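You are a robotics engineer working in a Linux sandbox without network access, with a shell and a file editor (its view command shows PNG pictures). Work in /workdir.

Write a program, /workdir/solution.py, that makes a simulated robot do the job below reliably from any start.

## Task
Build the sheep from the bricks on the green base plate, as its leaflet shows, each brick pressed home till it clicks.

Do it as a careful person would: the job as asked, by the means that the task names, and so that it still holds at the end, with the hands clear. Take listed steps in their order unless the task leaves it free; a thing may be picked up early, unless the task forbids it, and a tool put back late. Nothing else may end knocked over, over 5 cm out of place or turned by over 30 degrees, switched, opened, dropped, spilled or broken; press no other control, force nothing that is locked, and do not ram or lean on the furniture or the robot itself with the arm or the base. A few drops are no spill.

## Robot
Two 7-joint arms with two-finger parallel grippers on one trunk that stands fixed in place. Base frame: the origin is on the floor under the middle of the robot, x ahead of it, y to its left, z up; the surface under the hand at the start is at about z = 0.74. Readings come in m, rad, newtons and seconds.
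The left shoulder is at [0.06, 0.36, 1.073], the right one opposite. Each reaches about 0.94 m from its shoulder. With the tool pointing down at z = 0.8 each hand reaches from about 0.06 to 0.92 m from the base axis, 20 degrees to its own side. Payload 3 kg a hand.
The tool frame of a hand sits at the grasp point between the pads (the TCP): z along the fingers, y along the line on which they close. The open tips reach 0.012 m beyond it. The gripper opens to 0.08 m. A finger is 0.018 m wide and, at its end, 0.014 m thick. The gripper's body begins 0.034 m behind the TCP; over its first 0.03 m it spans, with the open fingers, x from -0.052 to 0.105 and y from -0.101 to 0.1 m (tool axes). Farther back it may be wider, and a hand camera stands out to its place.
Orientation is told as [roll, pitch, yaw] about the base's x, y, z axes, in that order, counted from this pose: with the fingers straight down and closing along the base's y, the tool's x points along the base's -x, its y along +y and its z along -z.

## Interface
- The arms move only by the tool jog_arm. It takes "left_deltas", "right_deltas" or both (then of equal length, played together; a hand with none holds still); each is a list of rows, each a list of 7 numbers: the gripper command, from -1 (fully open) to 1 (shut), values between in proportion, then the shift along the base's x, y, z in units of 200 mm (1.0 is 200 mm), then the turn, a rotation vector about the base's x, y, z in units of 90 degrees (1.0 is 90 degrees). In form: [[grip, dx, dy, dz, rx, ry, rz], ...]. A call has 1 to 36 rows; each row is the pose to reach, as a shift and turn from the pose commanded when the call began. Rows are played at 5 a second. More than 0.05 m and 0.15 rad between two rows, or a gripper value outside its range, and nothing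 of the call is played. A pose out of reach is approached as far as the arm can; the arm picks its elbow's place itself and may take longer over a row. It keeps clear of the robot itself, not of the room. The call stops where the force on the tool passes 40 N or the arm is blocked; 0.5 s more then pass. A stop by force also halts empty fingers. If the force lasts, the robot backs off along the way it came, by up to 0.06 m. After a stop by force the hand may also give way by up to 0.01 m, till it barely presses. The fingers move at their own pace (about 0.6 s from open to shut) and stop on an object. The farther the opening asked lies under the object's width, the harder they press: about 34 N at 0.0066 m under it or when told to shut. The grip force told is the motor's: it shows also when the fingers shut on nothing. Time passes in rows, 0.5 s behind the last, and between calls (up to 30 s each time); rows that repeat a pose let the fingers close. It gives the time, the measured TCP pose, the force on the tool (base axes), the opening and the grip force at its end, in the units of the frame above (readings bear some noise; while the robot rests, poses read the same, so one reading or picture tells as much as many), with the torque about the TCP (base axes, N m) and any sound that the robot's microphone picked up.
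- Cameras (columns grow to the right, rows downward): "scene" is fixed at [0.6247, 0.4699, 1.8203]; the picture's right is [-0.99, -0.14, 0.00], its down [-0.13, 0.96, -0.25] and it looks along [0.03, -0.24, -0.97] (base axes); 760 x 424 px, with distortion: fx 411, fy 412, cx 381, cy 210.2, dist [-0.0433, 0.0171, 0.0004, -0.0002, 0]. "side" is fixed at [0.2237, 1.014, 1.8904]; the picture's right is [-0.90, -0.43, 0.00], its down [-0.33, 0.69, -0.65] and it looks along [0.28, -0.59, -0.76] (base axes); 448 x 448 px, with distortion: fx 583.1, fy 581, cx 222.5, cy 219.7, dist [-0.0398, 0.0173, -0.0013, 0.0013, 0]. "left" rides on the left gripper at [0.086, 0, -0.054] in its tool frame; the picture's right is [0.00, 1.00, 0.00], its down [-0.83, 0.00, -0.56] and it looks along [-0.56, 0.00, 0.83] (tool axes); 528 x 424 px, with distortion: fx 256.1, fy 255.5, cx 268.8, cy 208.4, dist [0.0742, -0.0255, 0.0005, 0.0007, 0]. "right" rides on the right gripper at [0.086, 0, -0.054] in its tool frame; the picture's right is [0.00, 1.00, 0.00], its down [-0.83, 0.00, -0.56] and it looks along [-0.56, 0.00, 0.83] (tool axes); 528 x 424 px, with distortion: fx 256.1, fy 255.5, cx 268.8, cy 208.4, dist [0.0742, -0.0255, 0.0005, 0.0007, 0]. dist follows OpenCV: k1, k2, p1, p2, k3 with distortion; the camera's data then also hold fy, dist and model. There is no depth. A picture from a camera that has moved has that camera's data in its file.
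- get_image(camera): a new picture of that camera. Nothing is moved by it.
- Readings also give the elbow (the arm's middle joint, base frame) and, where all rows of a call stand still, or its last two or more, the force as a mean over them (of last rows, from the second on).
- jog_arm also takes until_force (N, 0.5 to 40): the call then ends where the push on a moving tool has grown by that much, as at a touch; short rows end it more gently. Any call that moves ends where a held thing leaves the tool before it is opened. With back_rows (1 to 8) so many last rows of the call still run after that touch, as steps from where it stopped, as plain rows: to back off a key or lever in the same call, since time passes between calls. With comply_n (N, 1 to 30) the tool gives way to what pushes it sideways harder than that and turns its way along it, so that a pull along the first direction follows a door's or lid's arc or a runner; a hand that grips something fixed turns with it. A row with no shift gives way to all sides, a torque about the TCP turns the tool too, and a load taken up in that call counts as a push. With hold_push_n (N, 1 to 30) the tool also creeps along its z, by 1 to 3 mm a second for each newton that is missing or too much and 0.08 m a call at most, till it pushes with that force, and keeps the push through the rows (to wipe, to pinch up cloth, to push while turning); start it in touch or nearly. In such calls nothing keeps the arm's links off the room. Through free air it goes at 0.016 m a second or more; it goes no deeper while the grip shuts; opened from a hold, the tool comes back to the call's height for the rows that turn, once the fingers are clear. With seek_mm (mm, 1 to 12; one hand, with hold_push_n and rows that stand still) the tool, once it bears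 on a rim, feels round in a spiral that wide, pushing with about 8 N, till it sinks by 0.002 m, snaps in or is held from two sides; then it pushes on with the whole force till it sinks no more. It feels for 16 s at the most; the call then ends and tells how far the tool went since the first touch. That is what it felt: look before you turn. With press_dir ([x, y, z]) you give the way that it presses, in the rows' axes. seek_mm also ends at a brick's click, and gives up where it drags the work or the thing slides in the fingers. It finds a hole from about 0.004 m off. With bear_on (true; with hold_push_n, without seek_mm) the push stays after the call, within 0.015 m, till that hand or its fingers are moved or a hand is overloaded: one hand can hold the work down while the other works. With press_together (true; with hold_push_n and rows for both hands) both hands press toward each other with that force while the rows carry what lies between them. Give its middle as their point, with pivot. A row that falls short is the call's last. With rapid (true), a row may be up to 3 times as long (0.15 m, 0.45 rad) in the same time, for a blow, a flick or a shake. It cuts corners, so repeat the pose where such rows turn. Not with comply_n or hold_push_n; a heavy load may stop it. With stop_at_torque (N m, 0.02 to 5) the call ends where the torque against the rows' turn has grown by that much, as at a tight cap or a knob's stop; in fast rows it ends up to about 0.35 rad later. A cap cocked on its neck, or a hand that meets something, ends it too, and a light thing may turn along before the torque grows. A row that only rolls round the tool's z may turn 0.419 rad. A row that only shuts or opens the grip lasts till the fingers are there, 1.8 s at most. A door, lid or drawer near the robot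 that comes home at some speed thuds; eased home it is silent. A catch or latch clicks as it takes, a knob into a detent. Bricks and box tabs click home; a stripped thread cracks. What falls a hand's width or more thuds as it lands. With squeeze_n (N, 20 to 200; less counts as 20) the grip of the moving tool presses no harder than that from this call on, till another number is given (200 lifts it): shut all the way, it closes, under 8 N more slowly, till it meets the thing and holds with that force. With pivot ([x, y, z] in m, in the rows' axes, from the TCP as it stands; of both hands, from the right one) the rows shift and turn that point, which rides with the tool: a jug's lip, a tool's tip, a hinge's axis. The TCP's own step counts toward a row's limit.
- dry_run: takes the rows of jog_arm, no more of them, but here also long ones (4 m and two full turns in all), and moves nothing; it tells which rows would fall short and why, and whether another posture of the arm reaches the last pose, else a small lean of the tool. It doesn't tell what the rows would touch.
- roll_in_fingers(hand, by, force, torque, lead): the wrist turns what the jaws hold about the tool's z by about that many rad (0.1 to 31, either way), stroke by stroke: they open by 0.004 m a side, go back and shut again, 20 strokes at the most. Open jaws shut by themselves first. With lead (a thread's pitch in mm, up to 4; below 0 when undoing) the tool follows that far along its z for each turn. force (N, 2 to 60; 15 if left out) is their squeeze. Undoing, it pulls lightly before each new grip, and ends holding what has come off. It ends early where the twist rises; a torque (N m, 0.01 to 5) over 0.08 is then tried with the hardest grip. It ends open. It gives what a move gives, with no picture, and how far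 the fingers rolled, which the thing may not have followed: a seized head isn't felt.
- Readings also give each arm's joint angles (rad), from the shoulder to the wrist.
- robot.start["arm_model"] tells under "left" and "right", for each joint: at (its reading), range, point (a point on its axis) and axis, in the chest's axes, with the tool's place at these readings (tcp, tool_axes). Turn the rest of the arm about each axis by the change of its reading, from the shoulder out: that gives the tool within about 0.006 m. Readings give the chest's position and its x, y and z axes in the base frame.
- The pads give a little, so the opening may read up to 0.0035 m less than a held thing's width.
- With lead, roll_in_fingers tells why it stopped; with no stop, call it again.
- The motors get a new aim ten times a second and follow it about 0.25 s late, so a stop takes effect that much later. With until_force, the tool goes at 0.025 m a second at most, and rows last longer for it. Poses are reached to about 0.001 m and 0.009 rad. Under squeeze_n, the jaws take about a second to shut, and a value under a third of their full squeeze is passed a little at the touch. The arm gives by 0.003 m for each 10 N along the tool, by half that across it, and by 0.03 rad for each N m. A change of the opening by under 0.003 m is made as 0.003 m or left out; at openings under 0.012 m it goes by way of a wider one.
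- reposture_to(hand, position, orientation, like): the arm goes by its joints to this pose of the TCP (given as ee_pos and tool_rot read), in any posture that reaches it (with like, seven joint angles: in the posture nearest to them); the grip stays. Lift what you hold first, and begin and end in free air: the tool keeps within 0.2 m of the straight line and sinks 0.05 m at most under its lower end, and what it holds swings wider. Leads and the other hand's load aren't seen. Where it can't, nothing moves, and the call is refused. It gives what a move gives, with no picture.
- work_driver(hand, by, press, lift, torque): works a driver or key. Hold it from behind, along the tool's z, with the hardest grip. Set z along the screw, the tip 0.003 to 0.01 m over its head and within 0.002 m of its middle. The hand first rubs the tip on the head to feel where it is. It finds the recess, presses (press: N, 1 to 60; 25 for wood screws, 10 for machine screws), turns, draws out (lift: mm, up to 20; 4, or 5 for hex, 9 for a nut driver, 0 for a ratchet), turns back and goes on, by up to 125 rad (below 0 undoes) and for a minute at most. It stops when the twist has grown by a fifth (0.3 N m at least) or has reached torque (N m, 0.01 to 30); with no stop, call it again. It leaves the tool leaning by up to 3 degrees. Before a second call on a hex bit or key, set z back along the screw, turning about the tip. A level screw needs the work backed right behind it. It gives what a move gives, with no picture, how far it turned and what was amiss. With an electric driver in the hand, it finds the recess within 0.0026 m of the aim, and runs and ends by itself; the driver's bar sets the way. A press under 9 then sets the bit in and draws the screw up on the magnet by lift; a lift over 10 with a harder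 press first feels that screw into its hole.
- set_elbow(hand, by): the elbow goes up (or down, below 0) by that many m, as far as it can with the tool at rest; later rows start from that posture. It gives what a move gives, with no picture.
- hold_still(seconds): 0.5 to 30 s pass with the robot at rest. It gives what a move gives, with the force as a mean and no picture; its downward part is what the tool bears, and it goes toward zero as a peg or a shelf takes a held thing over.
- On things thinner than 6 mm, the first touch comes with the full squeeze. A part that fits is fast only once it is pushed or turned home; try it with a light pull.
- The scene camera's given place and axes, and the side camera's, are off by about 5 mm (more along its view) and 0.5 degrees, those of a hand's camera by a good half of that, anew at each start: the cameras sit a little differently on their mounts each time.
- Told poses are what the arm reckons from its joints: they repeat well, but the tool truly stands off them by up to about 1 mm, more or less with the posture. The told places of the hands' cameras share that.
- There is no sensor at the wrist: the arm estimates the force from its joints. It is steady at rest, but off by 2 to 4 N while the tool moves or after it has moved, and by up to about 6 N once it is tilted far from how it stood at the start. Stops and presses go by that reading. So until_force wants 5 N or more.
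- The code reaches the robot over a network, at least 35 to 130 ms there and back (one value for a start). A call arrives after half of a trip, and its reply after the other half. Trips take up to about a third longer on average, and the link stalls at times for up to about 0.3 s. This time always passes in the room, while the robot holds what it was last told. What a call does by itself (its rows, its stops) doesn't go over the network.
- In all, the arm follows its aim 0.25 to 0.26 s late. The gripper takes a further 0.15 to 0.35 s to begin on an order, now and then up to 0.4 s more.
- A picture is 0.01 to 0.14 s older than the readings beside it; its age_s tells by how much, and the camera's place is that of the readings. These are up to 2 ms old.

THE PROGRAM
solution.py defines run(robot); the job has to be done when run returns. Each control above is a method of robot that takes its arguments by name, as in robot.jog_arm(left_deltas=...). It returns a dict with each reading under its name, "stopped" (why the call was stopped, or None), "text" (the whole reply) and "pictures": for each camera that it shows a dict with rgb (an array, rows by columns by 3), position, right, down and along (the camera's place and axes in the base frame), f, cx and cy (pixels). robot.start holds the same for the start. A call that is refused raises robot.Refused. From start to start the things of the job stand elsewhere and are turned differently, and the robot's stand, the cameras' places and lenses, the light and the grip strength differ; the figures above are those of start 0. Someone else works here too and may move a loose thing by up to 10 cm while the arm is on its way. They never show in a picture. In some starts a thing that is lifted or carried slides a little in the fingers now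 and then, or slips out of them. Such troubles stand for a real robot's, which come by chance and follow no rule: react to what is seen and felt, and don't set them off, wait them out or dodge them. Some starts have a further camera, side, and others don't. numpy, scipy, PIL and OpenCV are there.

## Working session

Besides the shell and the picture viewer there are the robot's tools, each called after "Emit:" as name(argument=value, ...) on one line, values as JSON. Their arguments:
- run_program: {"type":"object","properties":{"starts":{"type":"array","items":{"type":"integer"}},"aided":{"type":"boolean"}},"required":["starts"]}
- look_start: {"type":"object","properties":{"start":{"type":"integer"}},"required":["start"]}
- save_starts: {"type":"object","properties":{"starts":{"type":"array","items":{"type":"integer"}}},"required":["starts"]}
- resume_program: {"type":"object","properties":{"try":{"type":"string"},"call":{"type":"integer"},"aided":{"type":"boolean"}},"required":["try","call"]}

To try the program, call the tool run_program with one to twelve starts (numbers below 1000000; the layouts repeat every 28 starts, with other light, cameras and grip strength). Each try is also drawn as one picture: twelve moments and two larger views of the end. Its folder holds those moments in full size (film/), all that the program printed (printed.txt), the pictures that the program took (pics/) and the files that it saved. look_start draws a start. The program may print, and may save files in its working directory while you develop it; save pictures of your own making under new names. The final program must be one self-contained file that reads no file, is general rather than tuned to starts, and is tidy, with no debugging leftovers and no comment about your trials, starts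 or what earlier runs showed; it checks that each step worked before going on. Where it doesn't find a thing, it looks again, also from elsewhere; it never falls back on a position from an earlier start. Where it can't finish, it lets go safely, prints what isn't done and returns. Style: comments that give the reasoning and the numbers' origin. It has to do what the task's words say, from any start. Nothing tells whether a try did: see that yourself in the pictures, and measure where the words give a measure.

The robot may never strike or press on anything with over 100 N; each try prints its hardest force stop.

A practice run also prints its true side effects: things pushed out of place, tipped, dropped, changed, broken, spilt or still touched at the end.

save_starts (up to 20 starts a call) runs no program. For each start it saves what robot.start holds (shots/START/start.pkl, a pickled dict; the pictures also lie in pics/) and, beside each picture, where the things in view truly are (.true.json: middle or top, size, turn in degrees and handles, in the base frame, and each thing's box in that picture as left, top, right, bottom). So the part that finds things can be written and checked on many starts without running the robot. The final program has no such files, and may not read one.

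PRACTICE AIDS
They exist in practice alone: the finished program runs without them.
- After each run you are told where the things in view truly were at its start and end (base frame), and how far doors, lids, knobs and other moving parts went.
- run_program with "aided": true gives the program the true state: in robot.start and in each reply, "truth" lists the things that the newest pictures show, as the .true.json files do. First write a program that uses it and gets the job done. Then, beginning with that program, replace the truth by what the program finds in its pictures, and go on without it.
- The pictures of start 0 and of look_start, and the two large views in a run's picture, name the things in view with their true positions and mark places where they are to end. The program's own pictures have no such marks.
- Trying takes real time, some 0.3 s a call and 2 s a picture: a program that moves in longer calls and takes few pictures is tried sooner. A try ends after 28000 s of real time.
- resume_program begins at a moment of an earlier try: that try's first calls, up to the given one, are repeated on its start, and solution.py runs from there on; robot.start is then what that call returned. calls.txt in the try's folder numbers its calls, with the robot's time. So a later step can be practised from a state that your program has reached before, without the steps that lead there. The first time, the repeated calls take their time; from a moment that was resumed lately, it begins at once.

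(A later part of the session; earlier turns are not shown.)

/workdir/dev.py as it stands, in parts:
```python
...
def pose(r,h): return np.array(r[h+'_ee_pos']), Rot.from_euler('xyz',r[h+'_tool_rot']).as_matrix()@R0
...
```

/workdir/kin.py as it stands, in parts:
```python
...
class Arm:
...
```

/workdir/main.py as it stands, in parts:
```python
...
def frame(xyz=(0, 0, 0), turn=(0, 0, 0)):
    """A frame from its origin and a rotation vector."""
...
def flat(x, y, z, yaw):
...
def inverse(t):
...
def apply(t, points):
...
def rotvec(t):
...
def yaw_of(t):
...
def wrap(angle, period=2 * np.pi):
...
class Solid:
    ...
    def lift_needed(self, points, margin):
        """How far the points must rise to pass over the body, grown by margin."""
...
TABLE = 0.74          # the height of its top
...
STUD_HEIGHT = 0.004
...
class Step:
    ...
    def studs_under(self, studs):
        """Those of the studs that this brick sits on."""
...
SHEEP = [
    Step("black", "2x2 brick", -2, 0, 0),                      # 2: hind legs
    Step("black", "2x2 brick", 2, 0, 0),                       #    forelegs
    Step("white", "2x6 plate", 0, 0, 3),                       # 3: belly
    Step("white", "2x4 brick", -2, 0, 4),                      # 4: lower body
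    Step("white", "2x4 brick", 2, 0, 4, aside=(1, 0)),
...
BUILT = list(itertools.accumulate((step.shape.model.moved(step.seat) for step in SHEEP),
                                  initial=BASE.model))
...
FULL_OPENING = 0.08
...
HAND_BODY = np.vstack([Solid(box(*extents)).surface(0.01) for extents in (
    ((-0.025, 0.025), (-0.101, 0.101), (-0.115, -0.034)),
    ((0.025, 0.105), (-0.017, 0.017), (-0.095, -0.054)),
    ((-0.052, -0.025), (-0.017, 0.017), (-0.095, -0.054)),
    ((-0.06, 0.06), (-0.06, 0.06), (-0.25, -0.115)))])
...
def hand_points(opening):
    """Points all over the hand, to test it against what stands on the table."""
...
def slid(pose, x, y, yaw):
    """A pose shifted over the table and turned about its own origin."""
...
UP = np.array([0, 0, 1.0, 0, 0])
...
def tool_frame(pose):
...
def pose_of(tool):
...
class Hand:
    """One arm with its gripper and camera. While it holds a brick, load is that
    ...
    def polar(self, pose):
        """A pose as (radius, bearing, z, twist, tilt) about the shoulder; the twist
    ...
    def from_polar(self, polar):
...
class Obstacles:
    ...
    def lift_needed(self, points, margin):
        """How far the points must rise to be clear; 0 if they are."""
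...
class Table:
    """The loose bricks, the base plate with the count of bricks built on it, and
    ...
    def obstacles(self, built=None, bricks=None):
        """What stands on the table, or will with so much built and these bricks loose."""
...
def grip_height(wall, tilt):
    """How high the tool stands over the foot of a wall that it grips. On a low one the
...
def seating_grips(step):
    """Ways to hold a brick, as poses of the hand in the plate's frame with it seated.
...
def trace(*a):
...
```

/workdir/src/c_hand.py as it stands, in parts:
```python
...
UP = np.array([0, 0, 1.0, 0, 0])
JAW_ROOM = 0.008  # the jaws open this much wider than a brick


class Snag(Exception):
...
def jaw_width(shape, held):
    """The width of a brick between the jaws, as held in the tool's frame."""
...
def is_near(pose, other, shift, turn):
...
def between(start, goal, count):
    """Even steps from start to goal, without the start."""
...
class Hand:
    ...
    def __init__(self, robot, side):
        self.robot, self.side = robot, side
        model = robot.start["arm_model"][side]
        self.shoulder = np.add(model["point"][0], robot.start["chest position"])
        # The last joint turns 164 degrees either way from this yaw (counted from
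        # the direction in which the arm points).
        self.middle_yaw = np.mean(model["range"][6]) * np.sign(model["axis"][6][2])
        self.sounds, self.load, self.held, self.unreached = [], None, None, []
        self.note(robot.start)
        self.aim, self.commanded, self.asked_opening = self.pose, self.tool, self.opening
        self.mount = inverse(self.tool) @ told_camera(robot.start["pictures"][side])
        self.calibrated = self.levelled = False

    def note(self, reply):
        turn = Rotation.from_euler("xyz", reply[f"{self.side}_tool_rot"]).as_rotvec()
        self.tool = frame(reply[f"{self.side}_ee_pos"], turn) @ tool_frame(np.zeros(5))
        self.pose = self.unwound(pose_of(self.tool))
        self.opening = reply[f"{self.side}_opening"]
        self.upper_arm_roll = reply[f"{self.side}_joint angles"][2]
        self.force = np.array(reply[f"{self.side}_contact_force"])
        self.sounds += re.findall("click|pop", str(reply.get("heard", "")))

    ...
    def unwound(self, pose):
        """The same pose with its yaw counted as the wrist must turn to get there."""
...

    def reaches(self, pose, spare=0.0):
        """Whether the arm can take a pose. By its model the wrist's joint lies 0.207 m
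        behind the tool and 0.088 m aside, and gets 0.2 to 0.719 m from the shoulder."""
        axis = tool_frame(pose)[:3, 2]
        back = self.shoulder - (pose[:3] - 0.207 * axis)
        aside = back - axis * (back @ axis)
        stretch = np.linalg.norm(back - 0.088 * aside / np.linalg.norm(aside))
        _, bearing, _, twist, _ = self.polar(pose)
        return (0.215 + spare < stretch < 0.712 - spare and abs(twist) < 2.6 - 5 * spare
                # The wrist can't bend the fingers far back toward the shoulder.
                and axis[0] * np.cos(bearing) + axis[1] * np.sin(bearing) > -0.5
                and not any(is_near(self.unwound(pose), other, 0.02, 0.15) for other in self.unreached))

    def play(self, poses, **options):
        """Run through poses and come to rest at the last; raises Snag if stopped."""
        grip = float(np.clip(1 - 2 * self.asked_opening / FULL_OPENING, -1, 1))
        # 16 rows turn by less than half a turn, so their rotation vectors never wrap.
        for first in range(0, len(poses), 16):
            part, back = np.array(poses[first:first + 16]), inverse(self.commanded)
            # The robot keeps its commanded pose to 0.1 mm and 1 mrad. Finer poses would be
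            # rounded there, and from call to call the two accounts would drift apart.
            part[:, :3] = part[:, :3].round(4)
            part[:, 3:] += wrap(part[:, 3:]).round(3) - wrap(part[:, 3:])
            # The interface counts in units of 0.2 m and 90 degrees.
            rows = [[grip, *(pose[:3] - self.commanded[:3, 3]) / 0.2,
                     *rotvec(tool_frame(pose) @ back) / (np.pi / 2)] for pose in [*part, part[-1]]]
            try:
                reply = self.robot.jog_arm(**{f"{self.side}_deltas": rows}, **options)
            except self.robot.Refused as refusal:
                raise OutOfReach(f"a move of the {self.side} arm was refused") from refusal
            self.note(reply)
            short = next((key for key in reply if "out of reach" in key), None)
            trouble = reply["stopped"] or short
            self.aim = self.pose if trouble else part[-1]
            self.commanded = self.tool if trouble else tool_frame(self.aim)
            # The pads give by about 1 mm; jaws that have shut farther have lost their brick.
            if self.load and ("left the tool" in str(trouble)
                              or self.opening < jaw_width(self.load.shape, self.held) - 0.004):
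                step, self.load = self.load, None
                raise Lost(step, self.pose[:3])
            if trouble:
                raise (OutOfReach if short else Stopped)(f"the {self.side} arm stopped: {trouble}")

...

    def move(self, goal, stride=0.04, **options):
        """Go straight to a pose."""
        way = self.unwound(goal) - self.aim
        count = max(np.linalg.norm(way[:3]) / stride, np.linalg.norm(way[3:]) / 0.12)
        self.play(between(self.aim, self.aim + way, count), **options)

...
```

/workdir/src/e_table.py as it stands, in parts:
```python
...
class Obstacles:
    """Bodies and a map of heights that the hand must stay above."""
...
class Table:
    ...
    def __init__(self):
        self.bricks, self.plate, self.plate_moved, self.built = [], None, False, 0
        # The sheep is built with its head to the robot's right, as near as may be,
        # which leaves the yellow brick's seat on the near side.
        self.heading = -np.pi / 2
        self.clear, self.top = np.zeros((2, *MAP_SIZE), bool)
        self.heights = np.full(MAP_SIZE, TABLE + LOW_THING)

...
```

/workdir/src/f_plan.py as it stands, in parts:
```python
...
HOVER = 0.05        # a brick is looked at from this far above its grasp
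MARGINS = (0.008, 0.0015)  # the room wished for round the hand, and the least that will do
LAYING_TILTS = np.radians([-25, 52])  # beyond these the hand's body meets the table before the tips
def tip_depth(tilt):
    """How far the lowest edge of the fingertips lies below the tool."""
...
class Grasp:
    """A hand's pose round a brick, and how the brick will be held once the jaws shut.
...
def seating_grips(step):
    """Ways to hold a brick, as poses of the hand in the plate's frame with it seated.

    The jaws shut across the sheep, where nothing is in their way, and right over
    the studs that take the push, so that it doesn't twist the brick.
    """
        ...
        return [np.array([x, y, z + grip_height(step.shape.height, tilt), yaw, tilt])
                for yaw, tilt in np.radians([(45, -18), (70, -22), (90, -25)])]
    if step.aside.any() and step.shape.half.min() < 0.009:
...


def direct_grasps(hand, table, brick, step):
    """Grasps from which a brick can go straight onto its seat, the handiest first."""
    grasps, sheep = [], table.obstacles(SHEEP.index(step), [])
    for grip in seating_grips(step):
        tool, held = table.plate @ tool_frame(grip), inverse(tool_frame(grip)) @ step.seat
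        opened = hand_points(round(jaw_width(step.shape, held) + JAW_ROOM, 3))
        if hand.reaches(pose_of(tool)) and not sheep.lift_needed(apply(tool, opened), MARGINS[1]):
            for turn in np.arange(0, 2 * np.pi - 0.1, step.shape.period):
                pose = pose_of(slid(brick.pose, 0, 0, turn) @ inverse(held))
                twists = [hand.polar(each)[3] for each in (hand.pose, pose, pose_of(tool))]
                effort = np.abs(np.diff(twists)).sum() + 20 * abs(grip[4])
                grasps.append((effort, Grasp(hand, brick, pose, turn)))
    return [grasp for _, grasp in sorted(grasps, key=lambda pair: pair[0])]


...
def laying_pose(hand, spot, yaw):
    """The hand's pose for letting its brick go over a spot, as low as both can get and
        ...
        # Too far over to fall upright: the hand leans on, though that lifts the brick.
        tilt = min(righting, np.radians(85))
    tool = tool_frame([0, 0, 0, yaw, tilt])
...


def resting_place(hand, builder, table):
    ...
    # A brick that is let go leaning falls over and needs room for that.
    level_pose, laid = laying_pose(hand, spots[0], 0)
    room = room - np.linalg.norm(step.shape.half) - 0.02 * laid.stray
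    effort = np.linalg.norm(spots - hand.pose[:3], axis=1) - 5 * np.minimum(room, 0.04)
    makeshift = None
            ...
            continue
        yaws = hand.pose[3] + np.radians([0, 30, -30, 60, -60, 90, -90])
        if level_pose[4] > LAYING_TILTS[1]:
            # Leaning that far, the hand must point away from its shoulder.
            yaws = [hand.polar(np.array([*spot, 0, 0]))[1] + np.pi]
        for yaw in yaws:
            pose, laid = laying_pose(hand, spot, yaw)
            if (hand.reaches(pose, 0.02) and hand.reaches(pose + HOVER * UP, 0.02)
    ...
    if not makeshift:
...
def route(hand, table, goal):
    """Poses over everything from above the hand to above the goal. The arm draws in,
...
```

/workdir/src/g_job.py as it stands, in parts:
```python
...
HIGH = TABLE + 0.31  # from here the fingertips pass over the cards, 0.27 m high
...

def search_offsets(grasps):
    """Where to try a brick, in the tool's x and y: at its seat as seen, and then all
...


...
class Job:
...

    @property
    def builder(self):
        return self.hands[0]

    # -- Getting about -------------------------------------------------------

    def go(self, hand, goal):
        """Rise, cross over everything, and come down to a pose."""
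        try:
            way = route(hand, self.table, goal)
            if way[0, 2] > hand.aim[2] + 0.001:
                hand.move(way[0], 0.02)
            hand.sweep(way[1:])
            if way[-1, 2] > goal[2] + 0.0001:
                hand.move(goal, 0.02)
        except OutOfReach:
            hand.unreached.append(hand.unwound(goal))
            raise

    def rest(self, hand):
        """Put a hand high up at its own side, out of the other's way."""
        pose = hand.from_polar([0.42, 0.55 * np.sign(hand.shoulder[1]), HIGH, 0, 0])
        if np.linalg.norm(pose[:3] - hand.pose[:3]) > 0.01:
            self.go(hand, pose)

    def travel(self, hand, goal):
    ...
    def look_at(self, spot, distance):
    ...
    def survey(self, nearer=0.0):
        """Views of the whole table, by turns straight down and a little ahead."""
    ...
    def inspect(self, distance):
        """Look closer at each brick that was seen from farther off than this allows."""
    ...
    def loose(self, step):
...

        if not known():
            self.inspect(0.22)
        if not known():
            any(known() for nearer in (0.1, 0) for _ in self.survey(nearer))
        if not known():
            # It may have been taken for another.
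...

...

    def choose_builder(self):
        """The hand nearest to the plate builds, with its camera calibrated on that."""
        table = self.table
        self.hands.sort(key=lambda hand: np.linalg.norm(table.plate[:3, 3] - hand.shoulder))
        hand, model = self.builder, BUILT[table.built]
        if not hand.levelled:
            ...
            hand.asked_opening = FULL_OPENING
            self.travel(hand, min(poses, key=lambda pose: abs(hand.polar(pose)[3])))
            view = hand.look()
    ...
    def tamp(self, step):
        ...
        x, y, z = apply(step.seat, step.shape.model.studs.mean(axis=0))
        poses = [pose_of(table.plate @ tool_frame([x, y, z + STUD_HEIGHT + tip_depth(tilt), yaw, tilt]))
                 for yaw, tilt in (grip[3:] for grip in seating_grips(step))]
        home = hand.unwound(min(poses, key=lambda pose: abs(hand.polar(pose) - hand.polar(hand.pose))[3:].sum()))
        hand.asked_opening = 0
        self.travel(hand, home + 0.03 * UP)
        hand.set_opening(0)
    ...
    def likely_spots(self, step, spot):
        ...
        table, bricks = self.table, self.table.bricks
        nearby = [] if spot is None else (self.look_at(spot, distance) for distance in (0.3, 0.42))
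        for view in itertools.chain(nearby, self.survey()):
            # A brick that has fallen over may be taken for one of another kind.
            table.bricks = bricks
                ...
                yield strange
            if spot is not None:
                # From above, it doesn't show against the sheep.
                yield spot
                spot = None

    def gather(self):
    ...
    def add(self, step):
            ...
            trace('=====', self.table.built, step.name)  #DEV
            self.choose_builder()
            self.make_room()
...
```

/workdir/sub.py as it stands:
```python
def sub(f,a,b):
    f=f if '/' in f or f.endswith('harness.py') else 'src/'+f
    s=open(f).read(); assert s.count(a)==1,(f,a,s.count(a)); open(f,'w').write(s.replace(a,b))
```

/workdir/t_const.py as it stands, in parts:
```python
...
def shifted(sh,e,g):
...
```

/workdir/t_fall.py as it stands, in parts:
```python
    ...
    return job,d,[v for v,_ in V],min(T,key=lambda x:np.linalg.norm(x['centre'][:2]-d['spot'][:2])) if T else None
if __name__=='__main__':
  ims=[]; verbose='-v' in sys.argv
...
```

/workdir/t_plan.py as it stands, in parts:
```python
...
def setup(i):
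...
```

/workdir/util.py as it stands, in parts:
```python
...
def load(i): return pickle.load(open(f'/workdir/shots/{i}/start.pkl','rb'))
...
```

```bash
cd /workdir && cat > t_reach.py <<'EOF'
from main import *
import util,collections
class R: pass
r=R(); r.start=util.load(0); h=Hand(r,'left')
D=pickle.load(open('runs/024_start0/reach.pkl','rb'))
def model(h,pose):
    tool=tool_frame(pose); axis=tool[:3,2]
    out=pose[:3]-0.207*axis-h.shoulder
    aside=out-axis*(out@axis); aside/=np.linalg.norm(aside); w=out-0.088*aside; D=np.linalg.norm(w)
    el=np.arcsin(-w[2]/D)+np.arccos(np.clip((0.393**2+D*D-0.327**2)/(2*0.393*D),-1,1))+0.21
    b=np.arctan2(w[1],w[0]); F=flat(0,0,0,b)@frame(turn=(0,el,0))
    x,s,z=axis@F[:3,:3]
    f=F[:3,0]-axis*(F[:3,0]@axis)
    tw=lambda v: wrap(np.arctan2(-v@tool[:3,1],-v@tool[:3,0])-h.middle_yaw)
    return D,-z,s,x,tw(aside),tw(f)
if __name__=='__main__':
    C=collections.Counter(re.sub(r'[-\d.]+','#',t)[:230] for _,t in D)
    for k,v in C.most_common(7): print(v,k)
    print(D[0][1][:600])
EOF
python t_reach.py
```

```text
450 every row is in reach
31 left hand would fall short: row #, #, #, #, #, #, #, #, #, #, #, #, # (row #: the arm would meet the other arm; short by # m and # rad; another posture of the arm reaches the last pose)
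23 left hand would fall short: row #, #, #, #, #, #, #, #, #, #, # (row #: the arm would meet the other arm; short by # m and # rad; another posture of the arm reaches the last pose)
16 left hand would fall short: row #, #, #, #, #, #, #, #, #, #, #, #, #, # (row #: the arm would meet the other arm; short by # m and # rad; another posture of the arm reaches the last pose)
13 left hand would fall short: row #, #, #, #, #, #, #, #, #, #, # (row #: the arm is stretched; short by # m and # rad; another posture of the arm reaches the last pose)
13 left hand would fall short: row #, #, #, #, #, #, #, #, # (row #: the arm would meet the other arm; short by # m and # rad; another posture of the arm reaches the last pose)
12 left hand would fall short: row #, #, #, #, #, #, #, #, #, #, #, # (row #: the arm would meet the other arm; short by # m and # rad; another posture of the arm reaches the last pose)
left hand would fall short: row 10, 11, 12 (row 10: joint 7 at its end (1 is at the shoulder); short by 0.001 m and 0.175 rad; another posture of the arm reaches the last pose)
```

```bash
cd /workdir && cat > /tmp/a.py <<'EOF'
import sys; sys.path.insert(0,'/workdir')
from t_reach import *
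import matplotlib
EOF
python /tmp/a.py 2>&1 | tail -1; cat > t_reach2.py <<'EOF'
from t_reach import *
rows=[]
for g,t in D:
    m=re.search(r'\(row (\d+): ([^;(]*)',t); why=m.group(2).strip() if m else 'ok'
    if 'other arm' in why: continue
    p=h.from_polar(g); M=model(h,p); M2=model(h,p+0.06*UP)
    rows.append((why,int(m.group(1)) if m else 0,g,M,M2))
print(collections.Counter(r[0] for r in rows))
def ok(M,tw):
    Dd,u,v,x,ta,tf=M
    return 0.215<Dd<0.712
for why,row,g,M,M2 in sorted(rows,key=lambda r:r[0]):
    if why!='ok' and ok(M,g[3]) and ok(M2,g[3]): print(why[:22],row,g.round(2),'D u v x',np.round(M[:4],2),'tw',np.round(M[4:],2))
print('OK extremes')
O=[r for r in rows if r[0]=='ok']
for why,row,g,M,M2 in sorted(O,key=lambda r:r[3][1])[:14]: print(g.round(2),'D u v x',np.round(M[:4],2),'tw',np.round(M[4:],2))
print('inward',sorted(round(float(r[3][3]),2) for r in O)[:10], 'D',max(r[3][0] for r in O),min(r[3][0] for r in O))
EOF
python t_reach2.py
```

```text
ModuleNotFoundError: No module named 'matplotlib'
Counter({'ok': 450, 'the arm is stretched': 93, 'joint 5 at its end': 3, "the arm would meet the robot's body": 2, 'joint 2, 5 at its end': 2, 'joint 7 at its end': 1, 'joint 2, 7 at its end': 1, 'joint 2 at its end': 1, 'joint 4, 5 at its end': 1, 'joint 6 at its end': 1})
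joint 2, 5 at its end 11 [ 0.62  0.79  0.76 -2.69  1.14] D u v x [ 0.47 -0.8  -0.26  0.54] tw [2.19 0.83]
joint 2, 5 at its end 11 [ 0.49 -0.51  0.76 -2.42  0.88] D u v x [ 0.37 -0.9   0.01  0.44] tw [-2.73  0.79]
joint 2, 7 at its end 10 [ 0.39 -0.77  0.76 -2.41 -0.37] D u v x [0.39 0.61 0.02 0.79] tw [-2.4  -2.38]
joint 5 at its end 10 [ 0.45  0.51  0.8  -2.38  1.33] D u v x [ 0.31 -0.98 -0.02  0.19] tw [0.85 0.78]
joint 5 at its end 9 [ 0.41  0.75  0.76 -2.55  1.16] D u v x [ 0.29 -0.96 -0.12  0.24] tw [1.37 0.76]
joint 5 at its end 11 [ 0.7   0.5   0.8  -2.35  1.11] D u v x [ 0.55 -0.77 -0.    0.64] tw [-2.28  0.79]
joint 6 at its end 10 [ 0.48 -0.73  0.76 -2.68  0.95] D u v x [ 0.35 -0.87 -0.18  0.46] tw [2.44 0.75]
joint 7 at its end 10 [0.59 0.81 0.76 2.51 0.06] D u v x [ 0.51  0.43 -0.06  0.9 ] tw [2.48 2.38]
OK extremes
[ 0.61  0.29  0.8  -2.09  1.35] D u v x [ 0.44 -0.9   0.22  0.37] tw [-0.06  0.75]
[ 0.61 -0.13  0.8  -2.11  1.33] D u v x [ 0.44 -0.9   0.19  0.4 ] tw [-0.07  0.75]
[ 0.34 -0.44  0.76 -2.53  0.61] D u v x [ 0.24 -0.88 -0.05  0.47] tw [-2.89  0.74]
[ 0.48 -0.44  0.8  -1.91  1.33] D u v x [ 0.33 -0.87  0.47  0.15] tw [-0.13  0.84]
[ 0.37  0.85  0.76 -1.98  1.35] D u v x [ 0.27 -0.87  0.48 -0.13] tw [0.23 0.98]
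[ 0.51 -0.47  0.8  -2.6   0.95] D u v x [ 0.36 -0.85 -0.12  0.51] tw [2.83 0.77]
[ 0.41  0.    0.8  -1.87  1.24] D u v x [ 0.27 -0.84  0.52  0.14] tw [-0.15  0.91]
[ 0.3   0.11  0.8  -2.06  0.57] D u v x [ 0.18 -0.83  0.12  0.54] tw [-1.61  0.9 ]
[ 0.34  0.73  0.8  -1.81  1.05] D u v x [ 0.21 -0.81  0.53  0.26] tw [-0.29  0.98]
[ 0.3   0.54  0.76  1.14 -0.48] D u v x [ 0.2  -0.8   0.14  0.59] tw [ 1.56 -2.18]
[ 0.66  0.68  0.76 -2.03  1.2 ] D u v x [ 0.5  -0.79  0.26  0.55] tw [-0.51  0.71]
[ 0.59  0.46  0.76 -1.81  1.33] D u v x [ 0.44 -0.77  0.57  0.28] tw [-0.25  0.75]
[ 0.59  0.02  0.8  -1.97  1.05] D u v x [ 0.42 -0.76  0.3   0.57] tw [-0.94  0.75]
[ 0.44  0.12  0.8  -1.81  0.94] D u v x [ 0.29 -0.74  0.45  0.49] tw [-0.79  0.88]
inward [-0.61, -0.52, -0.45, -0.44, -0.43, -0.4, -0.37, -0.35, -0.34, -0.32] D 0.7212156613470049 0.17935901975715274
```

```bash
cd /workdir && cat > t_reach3.py <<'EOF'
from t_reach import *
import kin
A=kin.Arm(r.start,'left')
rows=[]
for g,t in D:
    m=re.search(r'\(row (\d+): ([^;(]*)',t); why=m.group(2).strip() if m else 'ok'
    if 'other arm' in why: continue
    p=h.from_polar(g); M=model(h,p); ax=tool_frame(p)[:3,2]; inward=ax[0]*np.cos(g[1])+ax[1]*np.sin(g[1])
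    Dd,u,v,x,ta,tf=M
    rule=0.215<Dd<0.712 and model(h,p+0.06*UP)[0]<0.712 and u>-0.42 and abs(v)<0.15+3*max(u+0.05,0)
    if rule: rows.append((why=='ok',*g,Dd,u,v,x,wrap(tf-g[3]),inward))
X=np.array(rows); print(len(X),X[:,0].mean(),'most inward ok',np.sort(X[X[:,0]>0,-1])[:5].round(2))
for x in X[(X[:,7]>0.05)&(np.abs(X[:,8])>0.25)][:22]: print('tw %.2f tilt %.2f u %.2f v %.2f x %.2f dtw %.2f'%tuple(x[[4,5,7,8,9,10]]))
# yellow grips over the layouts
import t_plan
for i in range(28):
    job=t_plan.setup(i); t=job.table; job.hands.sort(key=lambda hand: np.linalg.norm(t.plate[:3, 3] - hand.shoulder)); hh=job.hands[0]; s=''
    for turn in (0,np.pi):
        P=slid(t.plate,0,0,turn); s+=' |'
        for g in seating_grips(SHEEP[-1]):
            p=pose_of(P@tool_frame(g)); M=model(hh,p); Dd,u,v=M[:3]
            s+=f' {u:5.2f},{v:5.2f},{hh.polar(p)[3]:4.1f}'+('+' if 0.215<Dd<0.712 and u>-0.42 and abs(v)<0.15+3*max(u+0.05,0) and abs(hh.polar(p)[3])<2.6 else ' ')
    print(f'{i:2d}',hh.side[0],t.plate[:2,3].round(2),f'{np.degrees(yaw_of(t.plate)):4.0f}',s)
EOF
python t_reach3.py
```

```text
351 0.9943019943019943 most inward ok [-0.98 -0.93 -0.92 -0.91 -0.87]
tw -0.51 tilt 0.52 u 0.56 v 0.45 x 0.70 dtw 0.75
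tw -0.95 tilt 0.99 u 0.30 v 0.77 x 0.57 dtw 1.81
tw 2.02 tilt 1.16 u 0.70 v -0.66 x 0.26 dtw -1.08
tw 2.06 tilt 0.68 u 0.79 v -0.56 x 0.24 dtw -0.45
tw 1.51 tilt 0.47 u 0.85 v -0.26 x 0.45 dtw -0.30
tw -0.62 tilt 1.35 u 0.63 v 0.77 x 0.09 dtw 1.24
tw -0.66 tilt 0.43 u 0.45 v 0.40 x 0.80 dtw 0.81
tw 2.27 tilt -0.52 u 0.64 v 0.49 x 0.58 dtw 0.56
tw -0.77 tilt 0.93 u 0.52 v 0.77 x 0.36 dtw 0.92
tw -0.72 tilt 0.38 u 0.19 v 0.35 x 0.92 dtw 1.31
tw -0.63 tilt 0.99 u 0.52 v 0.69 x 0.51 dtw 1.34
tw 0.16 tilt 0.64 u 0.94 v 0.29 x 0.20 dtw 0.27
tw -0.27 tilt 1.32 u 0.81 v 0.58 x 0.03 dtw 0.90
tw -0.78 tilt -0.37 u 0.14 v -0.35 x 0.93 dtw -1.41
tw -1.19 tilt -0.36 u 0.73 v -0.31 x 0.61 dtw -0.38
tw -0.64 tilt -0.51 u 0.29 v -0.49 x 0.82 dtw -1.12
tw -0.48 tilt 0.35 u 0.22 v 0.31 x 0.93 dtw 1.12
tw 1.61 tilt 1.23 u 0.90 v -0.40 x 0.17 dtw -0.74
tw -0.42 tilt 0.57 u 0.71 v 0.47 x 0.52 dtw 0.58
tw 2.71 tilt -0.54 u 0.53 v 0.43 x 0.73 dtw 0.85
tw 2.49 tilt 1.03 u 0.39 v -0.85 x 0.34 dtw -1.01
tw -0.60 tilt -0.28 u 0.16 v -0.28 x 0.95 dtw -1.16
 0 l [0.68 0.31] -139  |  0.59,-0.30,-0.9+  0.38,-0.36,-0.4+  0.16,-0.35,-0.1+ |  0.53, 0.30, 2.5+  0.71, 0.30, 2.9   0.84, 0.23,-3.0 
 1 l [0.49 0.23]  -60  | -0.43,-0.00, 0.8  -0.47, 0.17, 1.2  -0.36, 0.33, 1.6  |  0.73,-0.02,-2.3+  0.75,-0.16,-1.8+  0.70,-0.29,-1.5+
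 2 l [0.52 0.3 ]  -85  | -0.20,-0.22, 0.1  -0.43,-0.11, 0.5  -0.53, 0.04, 0.9  |  0.69, 0.12,-2.8   0.79, 0.01,-2.4+  0.81,-0.11,-2.0+
 3 l [0.56 0.16]  -85  | -0.18,-0.14, 0.4+ -0.34, 0.01, 0.8+ -0.36, 0.17, 1.2  |  0.82, 0.07,-2.6   0.88,-0.06,-2.2+  0.87,-0.19,-1.8+
 4 l [0.48 0.04] -119  | -0.05,-0.23, 0.0  -0.28,-0.13, 0.5+ -0.40, 0.01, 0.8+ |  0.76, 0.14,-2.9   0.86, 0.03,-2.5+  0.89,-0.09,-2.1+
 5 l [0.52 0.37] -103  |  0.06,-0.30,-0.4+ -0.20,-0.28, 0.0  -0.41,-0.19, 0.4  |  0.54, 0.22, 3.0   0.70, 0.14,-2.8   0.79, 0.04,-2.5+
 6 l [0.6  0.36] -153  |  0.60,-0.27,-1.2+  0.44,-0.37,-0.8+  0.23,-0.41,-0.4+ |  0.23, 0.31, 2.2+  0.44, 0.35, 2.6+  0.62, 0.32, 2.9 
 7 l [0.55 0.29]  -93  | -0.09,-0.24,-0.0  -0.33,-0.16, 0.4  -0.47,-0.02, 0.7  |  0.69, 0.15,-2.9   0.80, 0.05,-2.5+  0.84,-0.07,-2.2+
 8 l [0.63 0.35]   -9  | -0.06, 0.21, 1.5   0.09, 0.36, 1.9+  0.28, 0.42, 2.3+ |  0.83,-0.16,-1.7+  0.76,-0.30,-1.3+  0.63,-0.40,-1.0+
 9 l [0.67 0.18] -111  |  0.25,-0.27,-0.2+  0.01,-0.21, 0.3+ -0.15,-0.08, 0.6+ |  0.84, 0.20,-3.1   0.94, 0.11,-2.7   0.98,-0.01,-2.3+
10 l [0.44 0.47] -119  |  0.27,-0.30,-0.9+  0.05,-0.37,-0.5+ -0.19,-0.37,-0.2  |  0.21, 0.29, 2.5+  0.44, 0.27, 3.0   0.60, 0.20,-3.0 
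11 l [0.5 0.3]  -90  | -0.20,-0.24,-0.0  -0.45,-0.14, 0.4  -0.57,-0.00, 0.8  |  0.64, 0.14,-2.9   0.75, 0.03,-2.4+  0.78,-0.09,-2.1+
12 l [0.51 0.32]  -50  | -0.43,-0.02, 0.7  -0.48, 0.15, 1.2  -0.39, 0.31, 1.5  |  0.72,-0.01,-2.3+  0.75,-0.15,-1.9+  0.70,-0.27,-1.5+
13 l [0.61 0.33]   -2  | -0.01, 0.25, 1.7+  0.17, 0.37, 2.1+  0.37, 0.41, 2.4+ |  0.77,-0.19,-1.6+  0.68,-0.33,-1.2+  0.52,-0.42,-0.8+
14 l [0.52 0.25]  -76  | -0.31,-0.14, 0.4+ -0.47, 0.01, 0.8  -0.49, 0.17, 1.2  |  0.73, 0.06,-2.6+  0.80,-0.07,-2.2+  0.79,-0.19,-1.8+
15 l [0.58 0.24]  -90  | -0.08,-0.21, 0.1  -0.30,-0.10, 0.5+ -0.40, 0.05, 0.9+ |  0.77, 0.13,-2.8   0.86, 0.01,-2.4+  0.89,-0.11,-2.0+
16 l [0.54 0.22] -112  |  0.03,-0.28,-0.2+ -0.23,-0.23, 0.2  -0.41,-0.11, 0.5+ |  0.64, 0.19,-3.1   0.78, 0.10,-2.7   0.84,-0.01,-2.3+
17 l [0.52 0.16]   -3  |  0.10, 0.30, 2.1+  0.33, 0.36, 2.5+  0.52, 0.34, 2.8  |  0.59,-0.25,-1.3+  0.44,-0.37,-0.9+  0.25,-0.42,-0.5+
18 l [0.58 0.29]  -81  | -0.14,-0.19, 0.2  -0.34,-0.07, 0.6+ -0.42, 0.08, 1.0+ |  0.77, 0.11,-2.8   0.86,-0.01,-2.3+  0.87,-0.14,-2.0+
19 l [0.68 0.28]   -3  |  0.15, 0.26, 1.7+  0.32, 0.37, 2.2+  0.51, 0.40, 2.5+ |  0.86,-0.21,-1.5+  0.76,-0.34,-1.1+  0.60,-0.42,-0.8+
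20 l [0.56 0.22]  -12  | -0.04, 0.26, 1.7   0.16, 0.37, 2.1+  0.37, 0.40, 2.5+ |  0.72,-0.20,-1.6+  0.61,-0.33,-1.1+  0.46,-0.42,-0.8+
21 l [0.64 0.25]  -94  |  0.06,-0.23, 0.0+ -0.17,-0.14, 0.4+ -0.29, 0.00, 0.8+ |  0.82, 0.15,-2.9   0.91, 0.04,-2.5+  0.94,-0.08,-2.1+
22 l [0.67 0.03]  -78  |  0.07,-0.04, 0.7+ -0.01, 0.12, 1.1+  0.03, 0.28, 1.4+ |  1.00, 0.01,-2.4   0.99,-0.13,-2.0   0.97,-0.26,-1.6 
23 l [0.69 0.25]  -99  |  0.20,-0.25,-0.1+ -0.03,-0.17, 0.4+ -0.17,-0.04, 0.7+ |  0.86, 0.18,-3.0   0.96, 0.08,-2.6+  0.98,-0.04,-2.2+
24 l [0.5  0.33]  -82  | -0.25,-0.22, 0.1  -0.48,-0.11, 0.5  -0.59, 0.03, 0.9  |  0.64, 0.12,-2.8   0.75, 0.01,-2.4+  0.78,-0.11,-2.0+
25 l [0.61 0.36]  -82  | -0.01,-0.23, 0.0+ -0.24,-0.13, 0.5+ -0.36, 0.01, 0.8+ |  0.78, 0.15,-2.9   0.88, 0.04,-2.5+  0.91,-0.09,-2.1+
26 l [0.61 0.39]  -99  |  0.18,-0.29,-0.3+ -0.08,-0.26, 0.1  -0.27,-0.15, 0.4  |  0.68, 0.22, 3.1   0.82, 0.14,-2.8   0.89, 0.03,-2.4+
27 l [0.64 0.45]  -90  |  0.20,-0.28,-0.3+ -0.05,-0.24, 0.2  -0.23,-0.13, 0.5+ |  0.74, 0.21, 3.1   0.87, 0.13,-2.8   0.93, 0.02,-2.4+
```

```bash
cd /workdir
cat > /tmp/y.py <<'EOF'
import sys; sys.path.insert(0,'/workdir')
from main import *
step=SHEEP[-1]; t=Table(); t.plate=flat(0.6,0.2,TABLE,0); t.heights[:]=TABLE; ob=t.obstacles(14,[])
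x,y,z=step.studs_under(BUILT[14].studs).mean(axis=0)
for yaw in range(-10,150,10):
    s=''
    for tilt in range(0,-36,-3):
        grip=np.array([x,y,z+grip_height(step.shape.height,np.radians(tilt)),*np.radians([yaw,tilt])]); tool=t.plate@tool_frame(grip)
        P=apply(tool,hand_points(0.04)); m=[mm for mm in (0.0015,0.003,0.005) if not ob.lift_needed(P,mm)]
        s+=f'{len(m)}   '
    print(f'{yaw:4d}',s)
EOF
python /tmp/y.py; for s in 0 1 6; do grep -A40 '===== 14' runs/020_start$s/log.txt | grep -E 'pick|over|eased|sight|confirm' | cut -c1-170; done
```

```text
 -10 0   0   0   0   0   0   0   0   0   0   0   0   
   0 0   0   0   0   0   0   0   0   0   0   0   0   
  10 0   0   0   0   0   0   0   0   0   0   0   0   
  20 0   0   0   0   0   0   0   0   0   0   0   0   
  30 0   0   0   0   0   0   0   0   0   0   0   0   
  40 0   0   0   0   0   1   2   2   2   1   1   1   
  50 0   0   0   0   0   1   2   2   2   2   2   1   
  60 0   0   0   0   1   2   2   1   1   1   1   1   
  70 0   0   0   0   1   1   1   1   1   1   1   1   
  80 0   0   0   0   0   1   1   1   1   1   1   1   
  90 0   0   0   0   0   0   0   0   0   0   0   0   
 100 0   0   0   0   0   0   0   0   0   0   0   0   
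 110 0   0   0   0   0   0   0   0   0   0   0   0   
 120 0   0   0   0   0   0   0   0   0   0   0   0   
 130 0   0   0   0   0   0   0   0   0   0   0   0   
 140 0   0   0   0   0   0   0   0   0   0   0   0   
[442 v78] pick yellow round brick left [ 0.547 -0.132  0.761 -0.966 -0.314] opening 0.039
[446 v79] hover 0.72 True
[456 v80] sight 1.15 1.25 133.20 | 1 3 6 TRUE [  1.   0. 133.] tilt 0
[461 v81] sight 0.80 -2.88 8.80 | 3 3 -2 TRUE [ 1. -2.  9.] tilt 0
[462 v81] over 0.0,0.0 off [-0.7 -0.6 -0.1 -1.9 -0. ] to home [-0.71 -0.6   6.4  -1.94 -0.  ] F [1.5 1.9 1.2] o 0.0313 ['click']
[467 v81] eased off [-0.9 -0.4 -0.4  0.5  0. ] to home [-1.31 -0.9   0.   -1.64  2.  ] F [ 0.7 -0.3  1.2] o 0.0313 ['click']
[470 v82] confirm 0.01 TRUE [-0. -0.  0.] tilt 0
[446 v82] pick yellow round brick right [ 0.863 -0.014  0.761  3.514  0.611] opening 0.039
[453 v83] hover 0.76 True
[463 v83] pick yellow round brick left [ 0.76   0.04   0.761 -1.199 -0.314] opening 0.039
[472 v84] hover 0.76 True
[482 v85] sight -0.40 0.34 132.50 | 1 2 -1 TRUE [ -1.  -0. 133.] tilt 0
[487 v86] sight -0.57 -2.37 8.60 | 1 2 0 TRUE [ 0. -2.  9.] tilt 0
[488 v86] over 0.0,0.0 off [ 0.2  0.6 -0.4  0.5  1. ] to home [0.21 0.58 6.1  0.45 1.  ] F [-0.3 -1.3  1.3] o 0.0313 ['click']
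[492 v86] eased off [ 0.   0.  -0.3 -1.9  3. ] to home [-0.39  0.38  0.   -0.85 -1.  ] F [ 1.2 -1.6  1.9] o 0.0313 ['click']
[495 v87] confirm 0.0 TRUE [-0. -1.  0.] tilt 0
[625 v112] pick yellow round brick left [ 0.703  0.071  0.761 -2.039 -0.314] opening 0.039
[629 v113] hover 0.67 True
[636 v114] sight 1.22 -0.50 132.60 | -2 5 3 TRUE [  1.  -1. 133.] tilt 0
[641 v115] sight -0.24 -1.97 8.50 | -1 4 5 TRUE [ 1. -2.  8.] tilt 0
[642 v115] over 0.0,0.0 off [-0.1 -0.8 -0.2  5.3  4. ] to home [-0.07 -0.78  6.3   5.34  4.  ] F [ 0.9  1.7 -1.4] o 0.0313 ['click']
[646 v115] eased off [-0.9 -0.6 -0.1  1.1 -2. ] to home [-1.57 -1.18  0.5   3.35 -1.  ] F [0.8 0.2 0.2] o 0.0313 ['click']
[649 v116] confirm 0.01 TRUE [ 0. -0.  0.] tilt 0
```

```bash
cd /workdir && cat > /tmp/e.py <<'EOF'
import sys; sys.path.insert(0,'/workdir')
from sub import sub
s=open('/workdir/src/c_hand.py').read()
a=s.index('    def reaches(self'); b=s.index('    def play(self')
s=s[:a]+'''    def reaches(self, pose, spare=0.0):
        """Whether the arm can take a pose with its elbow up. By its model the wrist's joint
        lies 0.207 m behind the tool and 0.088 m aside, and gets 0.2 to 0.719 m from the shoulder."""
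        axis = tool_frame(pose)[:3, 2]
        out = pose[:3] - 0.207 * axis - self.shoulder
        aside = out - axis * (out @ axis)
        wrist = out - 0.088 * aside / np.linalg.norm(aside)
        stretch = np.linalg.norm(wrist)
        if not 0.215 + spare < stretch < 0.712 - spare:
            return False
        # The forearm's axis is kinked by 0.21 rad against the line from the elbow.
        dip = np.arcsin(-wrist[2] / stretch) + 0.21 + np.arccos(
            (FOREARM ** 2 + stretch ** 2 - UPPER_ARM ** 2) / (2 * FOREARM * stretch))
        forearm = flat(0, 0, 0, np.arctan2(wrist[1], wrist[0])) @ frame(turn=(0, dip, 0))
        _, swerve, rise = axis @ forearm[:3, :3]
        # The wrist lifts the fingers 0.58 rad out of that line at most. It can point them
        # sideways only while they hang below it, or it flips over; and that twists the tool.
        return (rise < 0.48 - 3 * spare and abs(swerve) < 0.2 + 2 * max(0.1 - rise, 0)
                and abs(self.polar(pose)[3] + 1.2 * swerve) < 2.65 - 5 * spare
                and not any(is_near(self.unwound(pose), other, 0.02, 0.15) for other in self.unreached))

    def row(self, shift, turn):
        """A row of jog_arm, which counts in units of 0.2 m and 90 degrees."""
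        grip = float(np.clip(1 - 2 * self.asked_opening / FULL_OPENING, -1, 1))
        return [grip, *np.divide(shift, 0.2), *np.divide(turn, np.pi / 2)]

'''+s[b:]
open('/workdir/src/c_hand.py','w').write(s)
sub('c_hand.py','''        grip = float(np.clip(1 - 2 * self.asked_opening / FULL_OPENING, -1, 1))
        # 16 rows''','''        # 16 rows''')
sub('c_hand.py','''            # The interface counts in units of 0.2 m and 90 degrees.
            rows = [[grip, *(pose[:3] - self.commanded[:3, 3]) / 0.2,
                     *rotvec(tool_frame(pose) @ back) / (np.pi / 2)] for pose in [*part, part[-1]]]
''','''            rows = [self.row(pose[:3] - self.commanded[:3, 3], rotvec(tool_frame(pose) @ back))
                    for pose in [*part, part[-1]]]
''')
sub('c_hand.py','''JAW_ROOM = 0.008  # the jaws open this much wider than a brick
''','''JAW_ROOM = 0.008  # the jaws open this much wider than a brick
UPPER_ARM, FOREARM = 0.327, 0.393  # from joint to joint, by the arm's model
''')
sub('c_hand.py','''        self.upper_arm_roll = reply[f"{self.side}_joint angles"][2]
''','''        _, _, self.upper_arm_roll, _, self.forearm_roll, *_ = reply[f"{self.side}_joint angles"]
''')
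sub('c_hand.py','''        self.sounds, self.load, self.held, self.unreached = [], None, None, []
''','''        self.easy_joints = robot.start[f"{side}_joint angles"]
        self.sounds, self.load, self.held, self.unreached = [], None, None, []
''')
sub('c_hand.py','''    def move(self, goal,''','''    @property
    def tangled(self):
        """Whether a pose out of reach has left the arm wound up, or the jaws off level."""
        return abs(self.upper_arm_roll) > 1.4 or abs(self.forearm_roll) > 2 or abs(self.commanded[2, 1]) > 0.05

    def untangle(self, goal):
        """Rise as the hand stands, draw back toward a pose high up, and only there let
        the joints swing round to the posture that they had at the start."""
        rise, way = np.array([0, 0, 0.12]), goal[:3] - self.pose[:3]
        for shifts in (between(0 * rise, rise, 6), between(0 * rise, way - rise, np.linalg.norm(way - rise) / 0.04)):
            self.note(self.robot.jog_arm(**{f"{self.side}_deltas": [self.row(shift, (0, 0, 0)) for shift in shifts]}))
        with contextlib.suppress(self.robot.Refused):
            self.note(self.robot.reposture_to(hand=self.side, position=list(goal[:3]), like=self.easy_joints,
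                                              orientation=[0, goal[4], wrap(goal[3])]))
        self.aim, self.commanded = self.pose, self.tool

    def move(self, goal,''')
sub('f_plan.py','np.radians([(45, -18), (70, -22), (90, -25)])','np.radians([(45, -18), (60, -17), (78, -19)])')
sub('f_plan.py','''def direct_grasps(hand, table, brick, step):
    """Grasps from which a brick can go straight onto its seat, the handiest first."""
    grasps, sheep = [], table.obstacles(SHEEP.index(step), [])
    for grip in seating_grips(step):
        tool, held = table.plate @ tool_frame(grip), inverse(tool_frame(grip)) @ step.seat
        opened = hand_points(round(jaw_width(step.shape, held) + JAW_ROOM, 3))
        if hand.reaches(pose_of(tool)) and not sheep.lift_needed(apply(tool, opened), MARGINS[1]):
            for turn in np.arange(0, 2 * np.pi - 0.1, step.shape.period):
                pose = pose_of(slid(brick.pose, 0, 0, turn) @ inverse(held))
                twists = [hand.polar(each)[3] for each in (hand.pose, pose, pose_of(tool))]
                effort = np.abs(np.diff(twists)).sum() + 20 * abs(grip[4])
                grasps.append((effort, Grasp(hand, brick, pose, turn)))
    return''','''def seating_poses(hand, table, plate, step):
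    """The poses in which the hand can seat a brick, were the base plate to lie thus."""
    around, poses = Obstacles([], table.heights), []
    for grip in seating_grips(step):
        tool = plate @ tool_frame(grip)
        if (all(hand.reaches(pose_of(tool) + height * UP) for height in (0, 2 * HOVER))
                and not around.lift_needed(apply(tool, HAND_BODY), 0)):
            poses.append(pose_of(tool))
    return poses


def direct_grasps(hand, table, brick, step):
    """Grasps from which a brick can go straight onto its seat, the handiest first."""
    grasps = []
    for home in seating_poses(hand, table, table.plate, step):
        for turn in np.arange(0, 2 * np.pi - 0.1, step.shape.period):
            pose = pose_of(slid(brick.pose, 0, 0, turn) @ inverse(table.plate @ step.seat) @ tool_frame(home))
            twists = [hand.polar(each)[3] for each in (hand.pose, pose, home)]
            grasps.append((np.abs(np.diff(twists)).sum(), Grasp(hand, brick, pose, turn)))
    return''')
sub('f_plan.py',"        tilt = min(righting, np.radians(85))","        tilt = min(righting, np.radians(80))")
sub('f_plan.py','''        yaws = hand.pose[3] + np.radians([0, 30, -30, 60, -60, 90, -90])
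        if level_pose[4] > LAYING_TILTS[1]:
            # Leaning that far, the hand must point away from its shoulder.
            yaws = [hand.polar(np.array([*spot, 0, 0]))[1] + np.pi]
        for yaw in yaws:
''','''        for yaw in hand.pose[3] + np.radians(sorted(range(-150, 181, 30), key=abs)):
''')
sub('f_plan.py','''    level_pose, laid = laying_pose(hand, spots[0], 0)
    room = room - np.linalg.norm(step.shape.half) - 0.02 * laid.stray
''','''    room = room - np.linalg.norm(step.shape.half) - 0.02 * laying_pose(hand, spots[0], 0)[1].stray
''')
sub('e_table.py','''        # The sheep is built with its head to the robot's right, as near as may be,
        # which leaves the yellow brick's seat on the near side.
        self.heading = -np.pi / 2
''','''        self.heading = -np.pi / 2  # the way that the sheep's head points
''')
sub('g_job.py','''        try:
            way = route(hand, self.table, goal)
''','''        if hand.tangled:
            trace('untangle')  #DEV
            hand.untangle(resting_pose(hand))
        try:
            way = route(hand, self.table, goal)
''')
sub('g_job.py','''        """Put a hand high up at its own side, out of the other's way."""
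        pose = hand.from_polar([0.42, 0.55 * np.sign(hand.shoulder[1]), HIGH, 0, 0])
        if np.linalg.norm(pose[:3] - hand.pose[:3]) > 0.01:
            self.go(hand, pose)
''','''        if np.linalg.norm(resting_pose(hand)[:3] - hand.pose[:3]) > 0.01:
            self.go(hand, resting_pose(hand))
''')
sub('g_job.py','''def search_offsets(''','''def resting_pose(hand):
    """High up at the hand's own side, out of the other's way."""
    return hand.from_polar([0.42, 0.55 * np.sign(hand.shoulder[1]), HIGH, 0, 0])


def search_offsets(''')
sub('g_job.py','''    def choose_builder(self):
        """The hand nearest to the plate builds, with its camera calibrated on that."""
        table = self.table
        self.hands.sort(key=lambda hand: np.linalg.norm(table.plate[:3, 3] - hand.shoulder))
''','''    def choose_heading(self):
        """The bare plate can be taken either way round. The way is chosen that keeps the
        last brick's awkward seat best within reach, also if the plate gets shifted."""
        table = self.table
        hand = min(self.hands, key=lambda hand: np.linalg.norm(table.plate[:3, 3] - hand.shoulder))

        def ease(plate):
            return sum(np.sqrt(len(seating_poses(hand, table, slid(plate, x, y, 0), SHEEP[-1])))
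                       for x, y in itertools.product((-0.08, -0.03, 0, 0.03, 0.08), repeat=2))

        table.plate = max(table.plate, slid(table.plate, 0, 0, np.pi), key=ease)
        table.heading = yaw_of(table.plate)

    def choose_builder(self, step):
        """Of the hands that get to the seat, the nearer builds. Its camera is calibrated on the plate."""
        table = self.table
        self.hands.sort(key=lambda hand: (not seating_poses(hand, table, table.plate, step),
                                          np.linalg.norm(table.plate[:3, 3] - hand.shoulder)))
''')
sub('g_job.py','''        self.inspect(0.22)

    def choose_heading''','''        self.inspect(0.22)
        self.choose_heading()

    def choose_heading''')
sub('g_job.py','self.choose_builder()','self.choose_builder(step)')
sub('g_job.py','''        nearby = [] if spot is None else (self.look_at(spot, distance) for distance in (0.3, 0.42))
        for view in itertools.chain(nearby, self.survey()):
''','''        nearby = (self.look_at(spot, distance) for distance in (0.3, 0.42) if spot is not None)
        for count, view in enumerate(itertools.chain(nearby, self.survey())):
''')
sub('g_job.py','''            if spot is not None:
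                # From above, it doesn't show against the sheep.
                yield spot
                spot = None
''','''            if spot is not None and count == 0:
                # From above, it doesn't show against the sheep.
                yield spot
''')
sub('g_job.py','''        poses = [pose_of(table.plate @ tool_frame([x, y, z + STUD_HEIGHT + tip_depth(tilt), yaw, tilt]))
                 for yaw, tilt in (grip[3:] for grip in seating_grips(step))]
        home = hand.unwound(min(poses, key=lambda pose: abs(hand.polar(pose) - hand.polar(hand.pose))[3:].sum()))
''','''        poses = [pose_of(table.plate @ tool_frame([x, y, z + STUD_HEIGHT + tip_depth(tilt), yaw, tilt]))
                 for yaw, tilt in (grip[3:] for grip in seating_grips(step))]
        home = hand.unwound(min(poses, key=lambda pose: (
            not hand.reaches(pose), abs(hand.polar(pose) - hand.polar(hand.pose))[3:].sum())))
''')
sub('g_job.py','''key=lambda pose: abs(hand.polar(pose)[3])))''','''key=lambda pose: abs(hand.polar(pose)[3])))''')
EOF
python /tmp/e.py && python - <<'EOF'
s=open('/workdir/t_plan.py').read()
s=s.replace("    job.hands.sort(key","    job.choose_heading(); out.append(f'H{np.degrees(t.heading):.0f}'); job.hands.sort(key")
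open('/workdir/t_plan.py','w').write(s)
EOF
./build.sh && python t_plan.py 2>&1 | cut -c1-200
```

```text
0 H-139 r0/0(2x6 plate) Y-19 top 0.16 1.2s
1 H120 l35/0(ite slope) r35/0(und brick) Y-19 top 0.16 1.8s
2 H95 r0/0(2x6 plate) Y-19 top 0.16 1.3s
3 H-85 room:l0/0(ack slope) r45/0(2x2 brick) Y-17 top 0.16 1.3s
4 H-119 l15/0(ack slope) r0/0(und brick) Y-18 top 0.16 1.7s
5 H-103 l25/0(1x2 brickX) Y-17 top 0.16 1.3s
6 H-153 room:l0/0(2x3 brickX) l15/0(1x2 brick) Y-19 top 0.16 1.3s
7 H-93 r0/-0(2x6 plate) r0/0(2x4 brick) r0/-0(ack slope) l45/-8(1x2 brick) Y-17 top 0.16 1.9s
8 H171 room:l15/0(1x2 brickX) Y-18 top 0.16 1.5s
9 H-111 room:l15/0(2x3 brickX) r0/0(2x2 plateX) Y-18 top 0.16 1.3s
10 H-119 Y-18 top 0.16 1.2s
11 H90 NOROUTE right [ 0.85 -0.04  0.76  2.65  0.91] [0.76 0.03 0.79 4.75 0.91] r52/0(2x3 brick) Y-19 top 0.16 1.8s
12 H130 Y-19 top 0.16 1.1s
13 H178 room:l0/0(1x2 brick) Y-19 top 0.16 1.1s
14 H104 room:l0/0(2x2 plate) l25/0(ite slopeX) l25/0(2x3 brickX) Y-19 top 0.16 2.0s
15 H-90 room:l0/-0(2x4 brickX) Y-18 top 0.16 1.3s
16 H-112 l15/0(2x2 brickX) r0/0(2x2 brick) l15/0(2x4 brickX) r0/0(2x4 brickX) r0/0(2x3 brickX) r15/-0(und brick) Y-18 top 0.16 2.2s
17 H177 r15/0(2x2 brickX) l0/0(2x6 plate) Y-18 top 0.16 1.1s
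18 H-81 room:l0/0(ack slope) l15/0(2x2 plate) Y-18 top 0.16 1.2s
19 H177 room:l0/-0(ite slope) l15/0(2x2 brick) r25/0(2x2 plate) NOROUTE left [ 0.64  0.28  0.87 -0.05  0.  ] [0.84 0.01 0.81 1.87 0.79] l45/-8(ack slope) Y-19 top 0.16 1.6s
20 H168 l15/0(1x4 plateX) r0/0(ack slope) Y-19 top 0.16 1.2s
21 H-94 room:l0/0(1x2 brick) l15/8(2x2 plate) Y-18 top 0.16 1.4s
22 H-78 room:r0/0(2x2 brickX) r0/0(2x3 brick) l0/-0(ack slope) Y-18 top 0.16 1.5s
23 H-99 room:l0/0(ack slope) r0/0(2x2 brickX) Y-19 top 0.16 1.4s
24 H98 l15/0(2x3 brickX) Y-19 top 0.16 1.4s
25 H-82 l35/-25(ite slope) l45/0(2x4 brick) l15/0(2x2 plate) Y-18 top 0.16 1.6s
26 H-99 Y-18 top 0.16 1.0s
27 H-90 l25/0(2x4 brick) Y-18 top 0.16 1.2s
```

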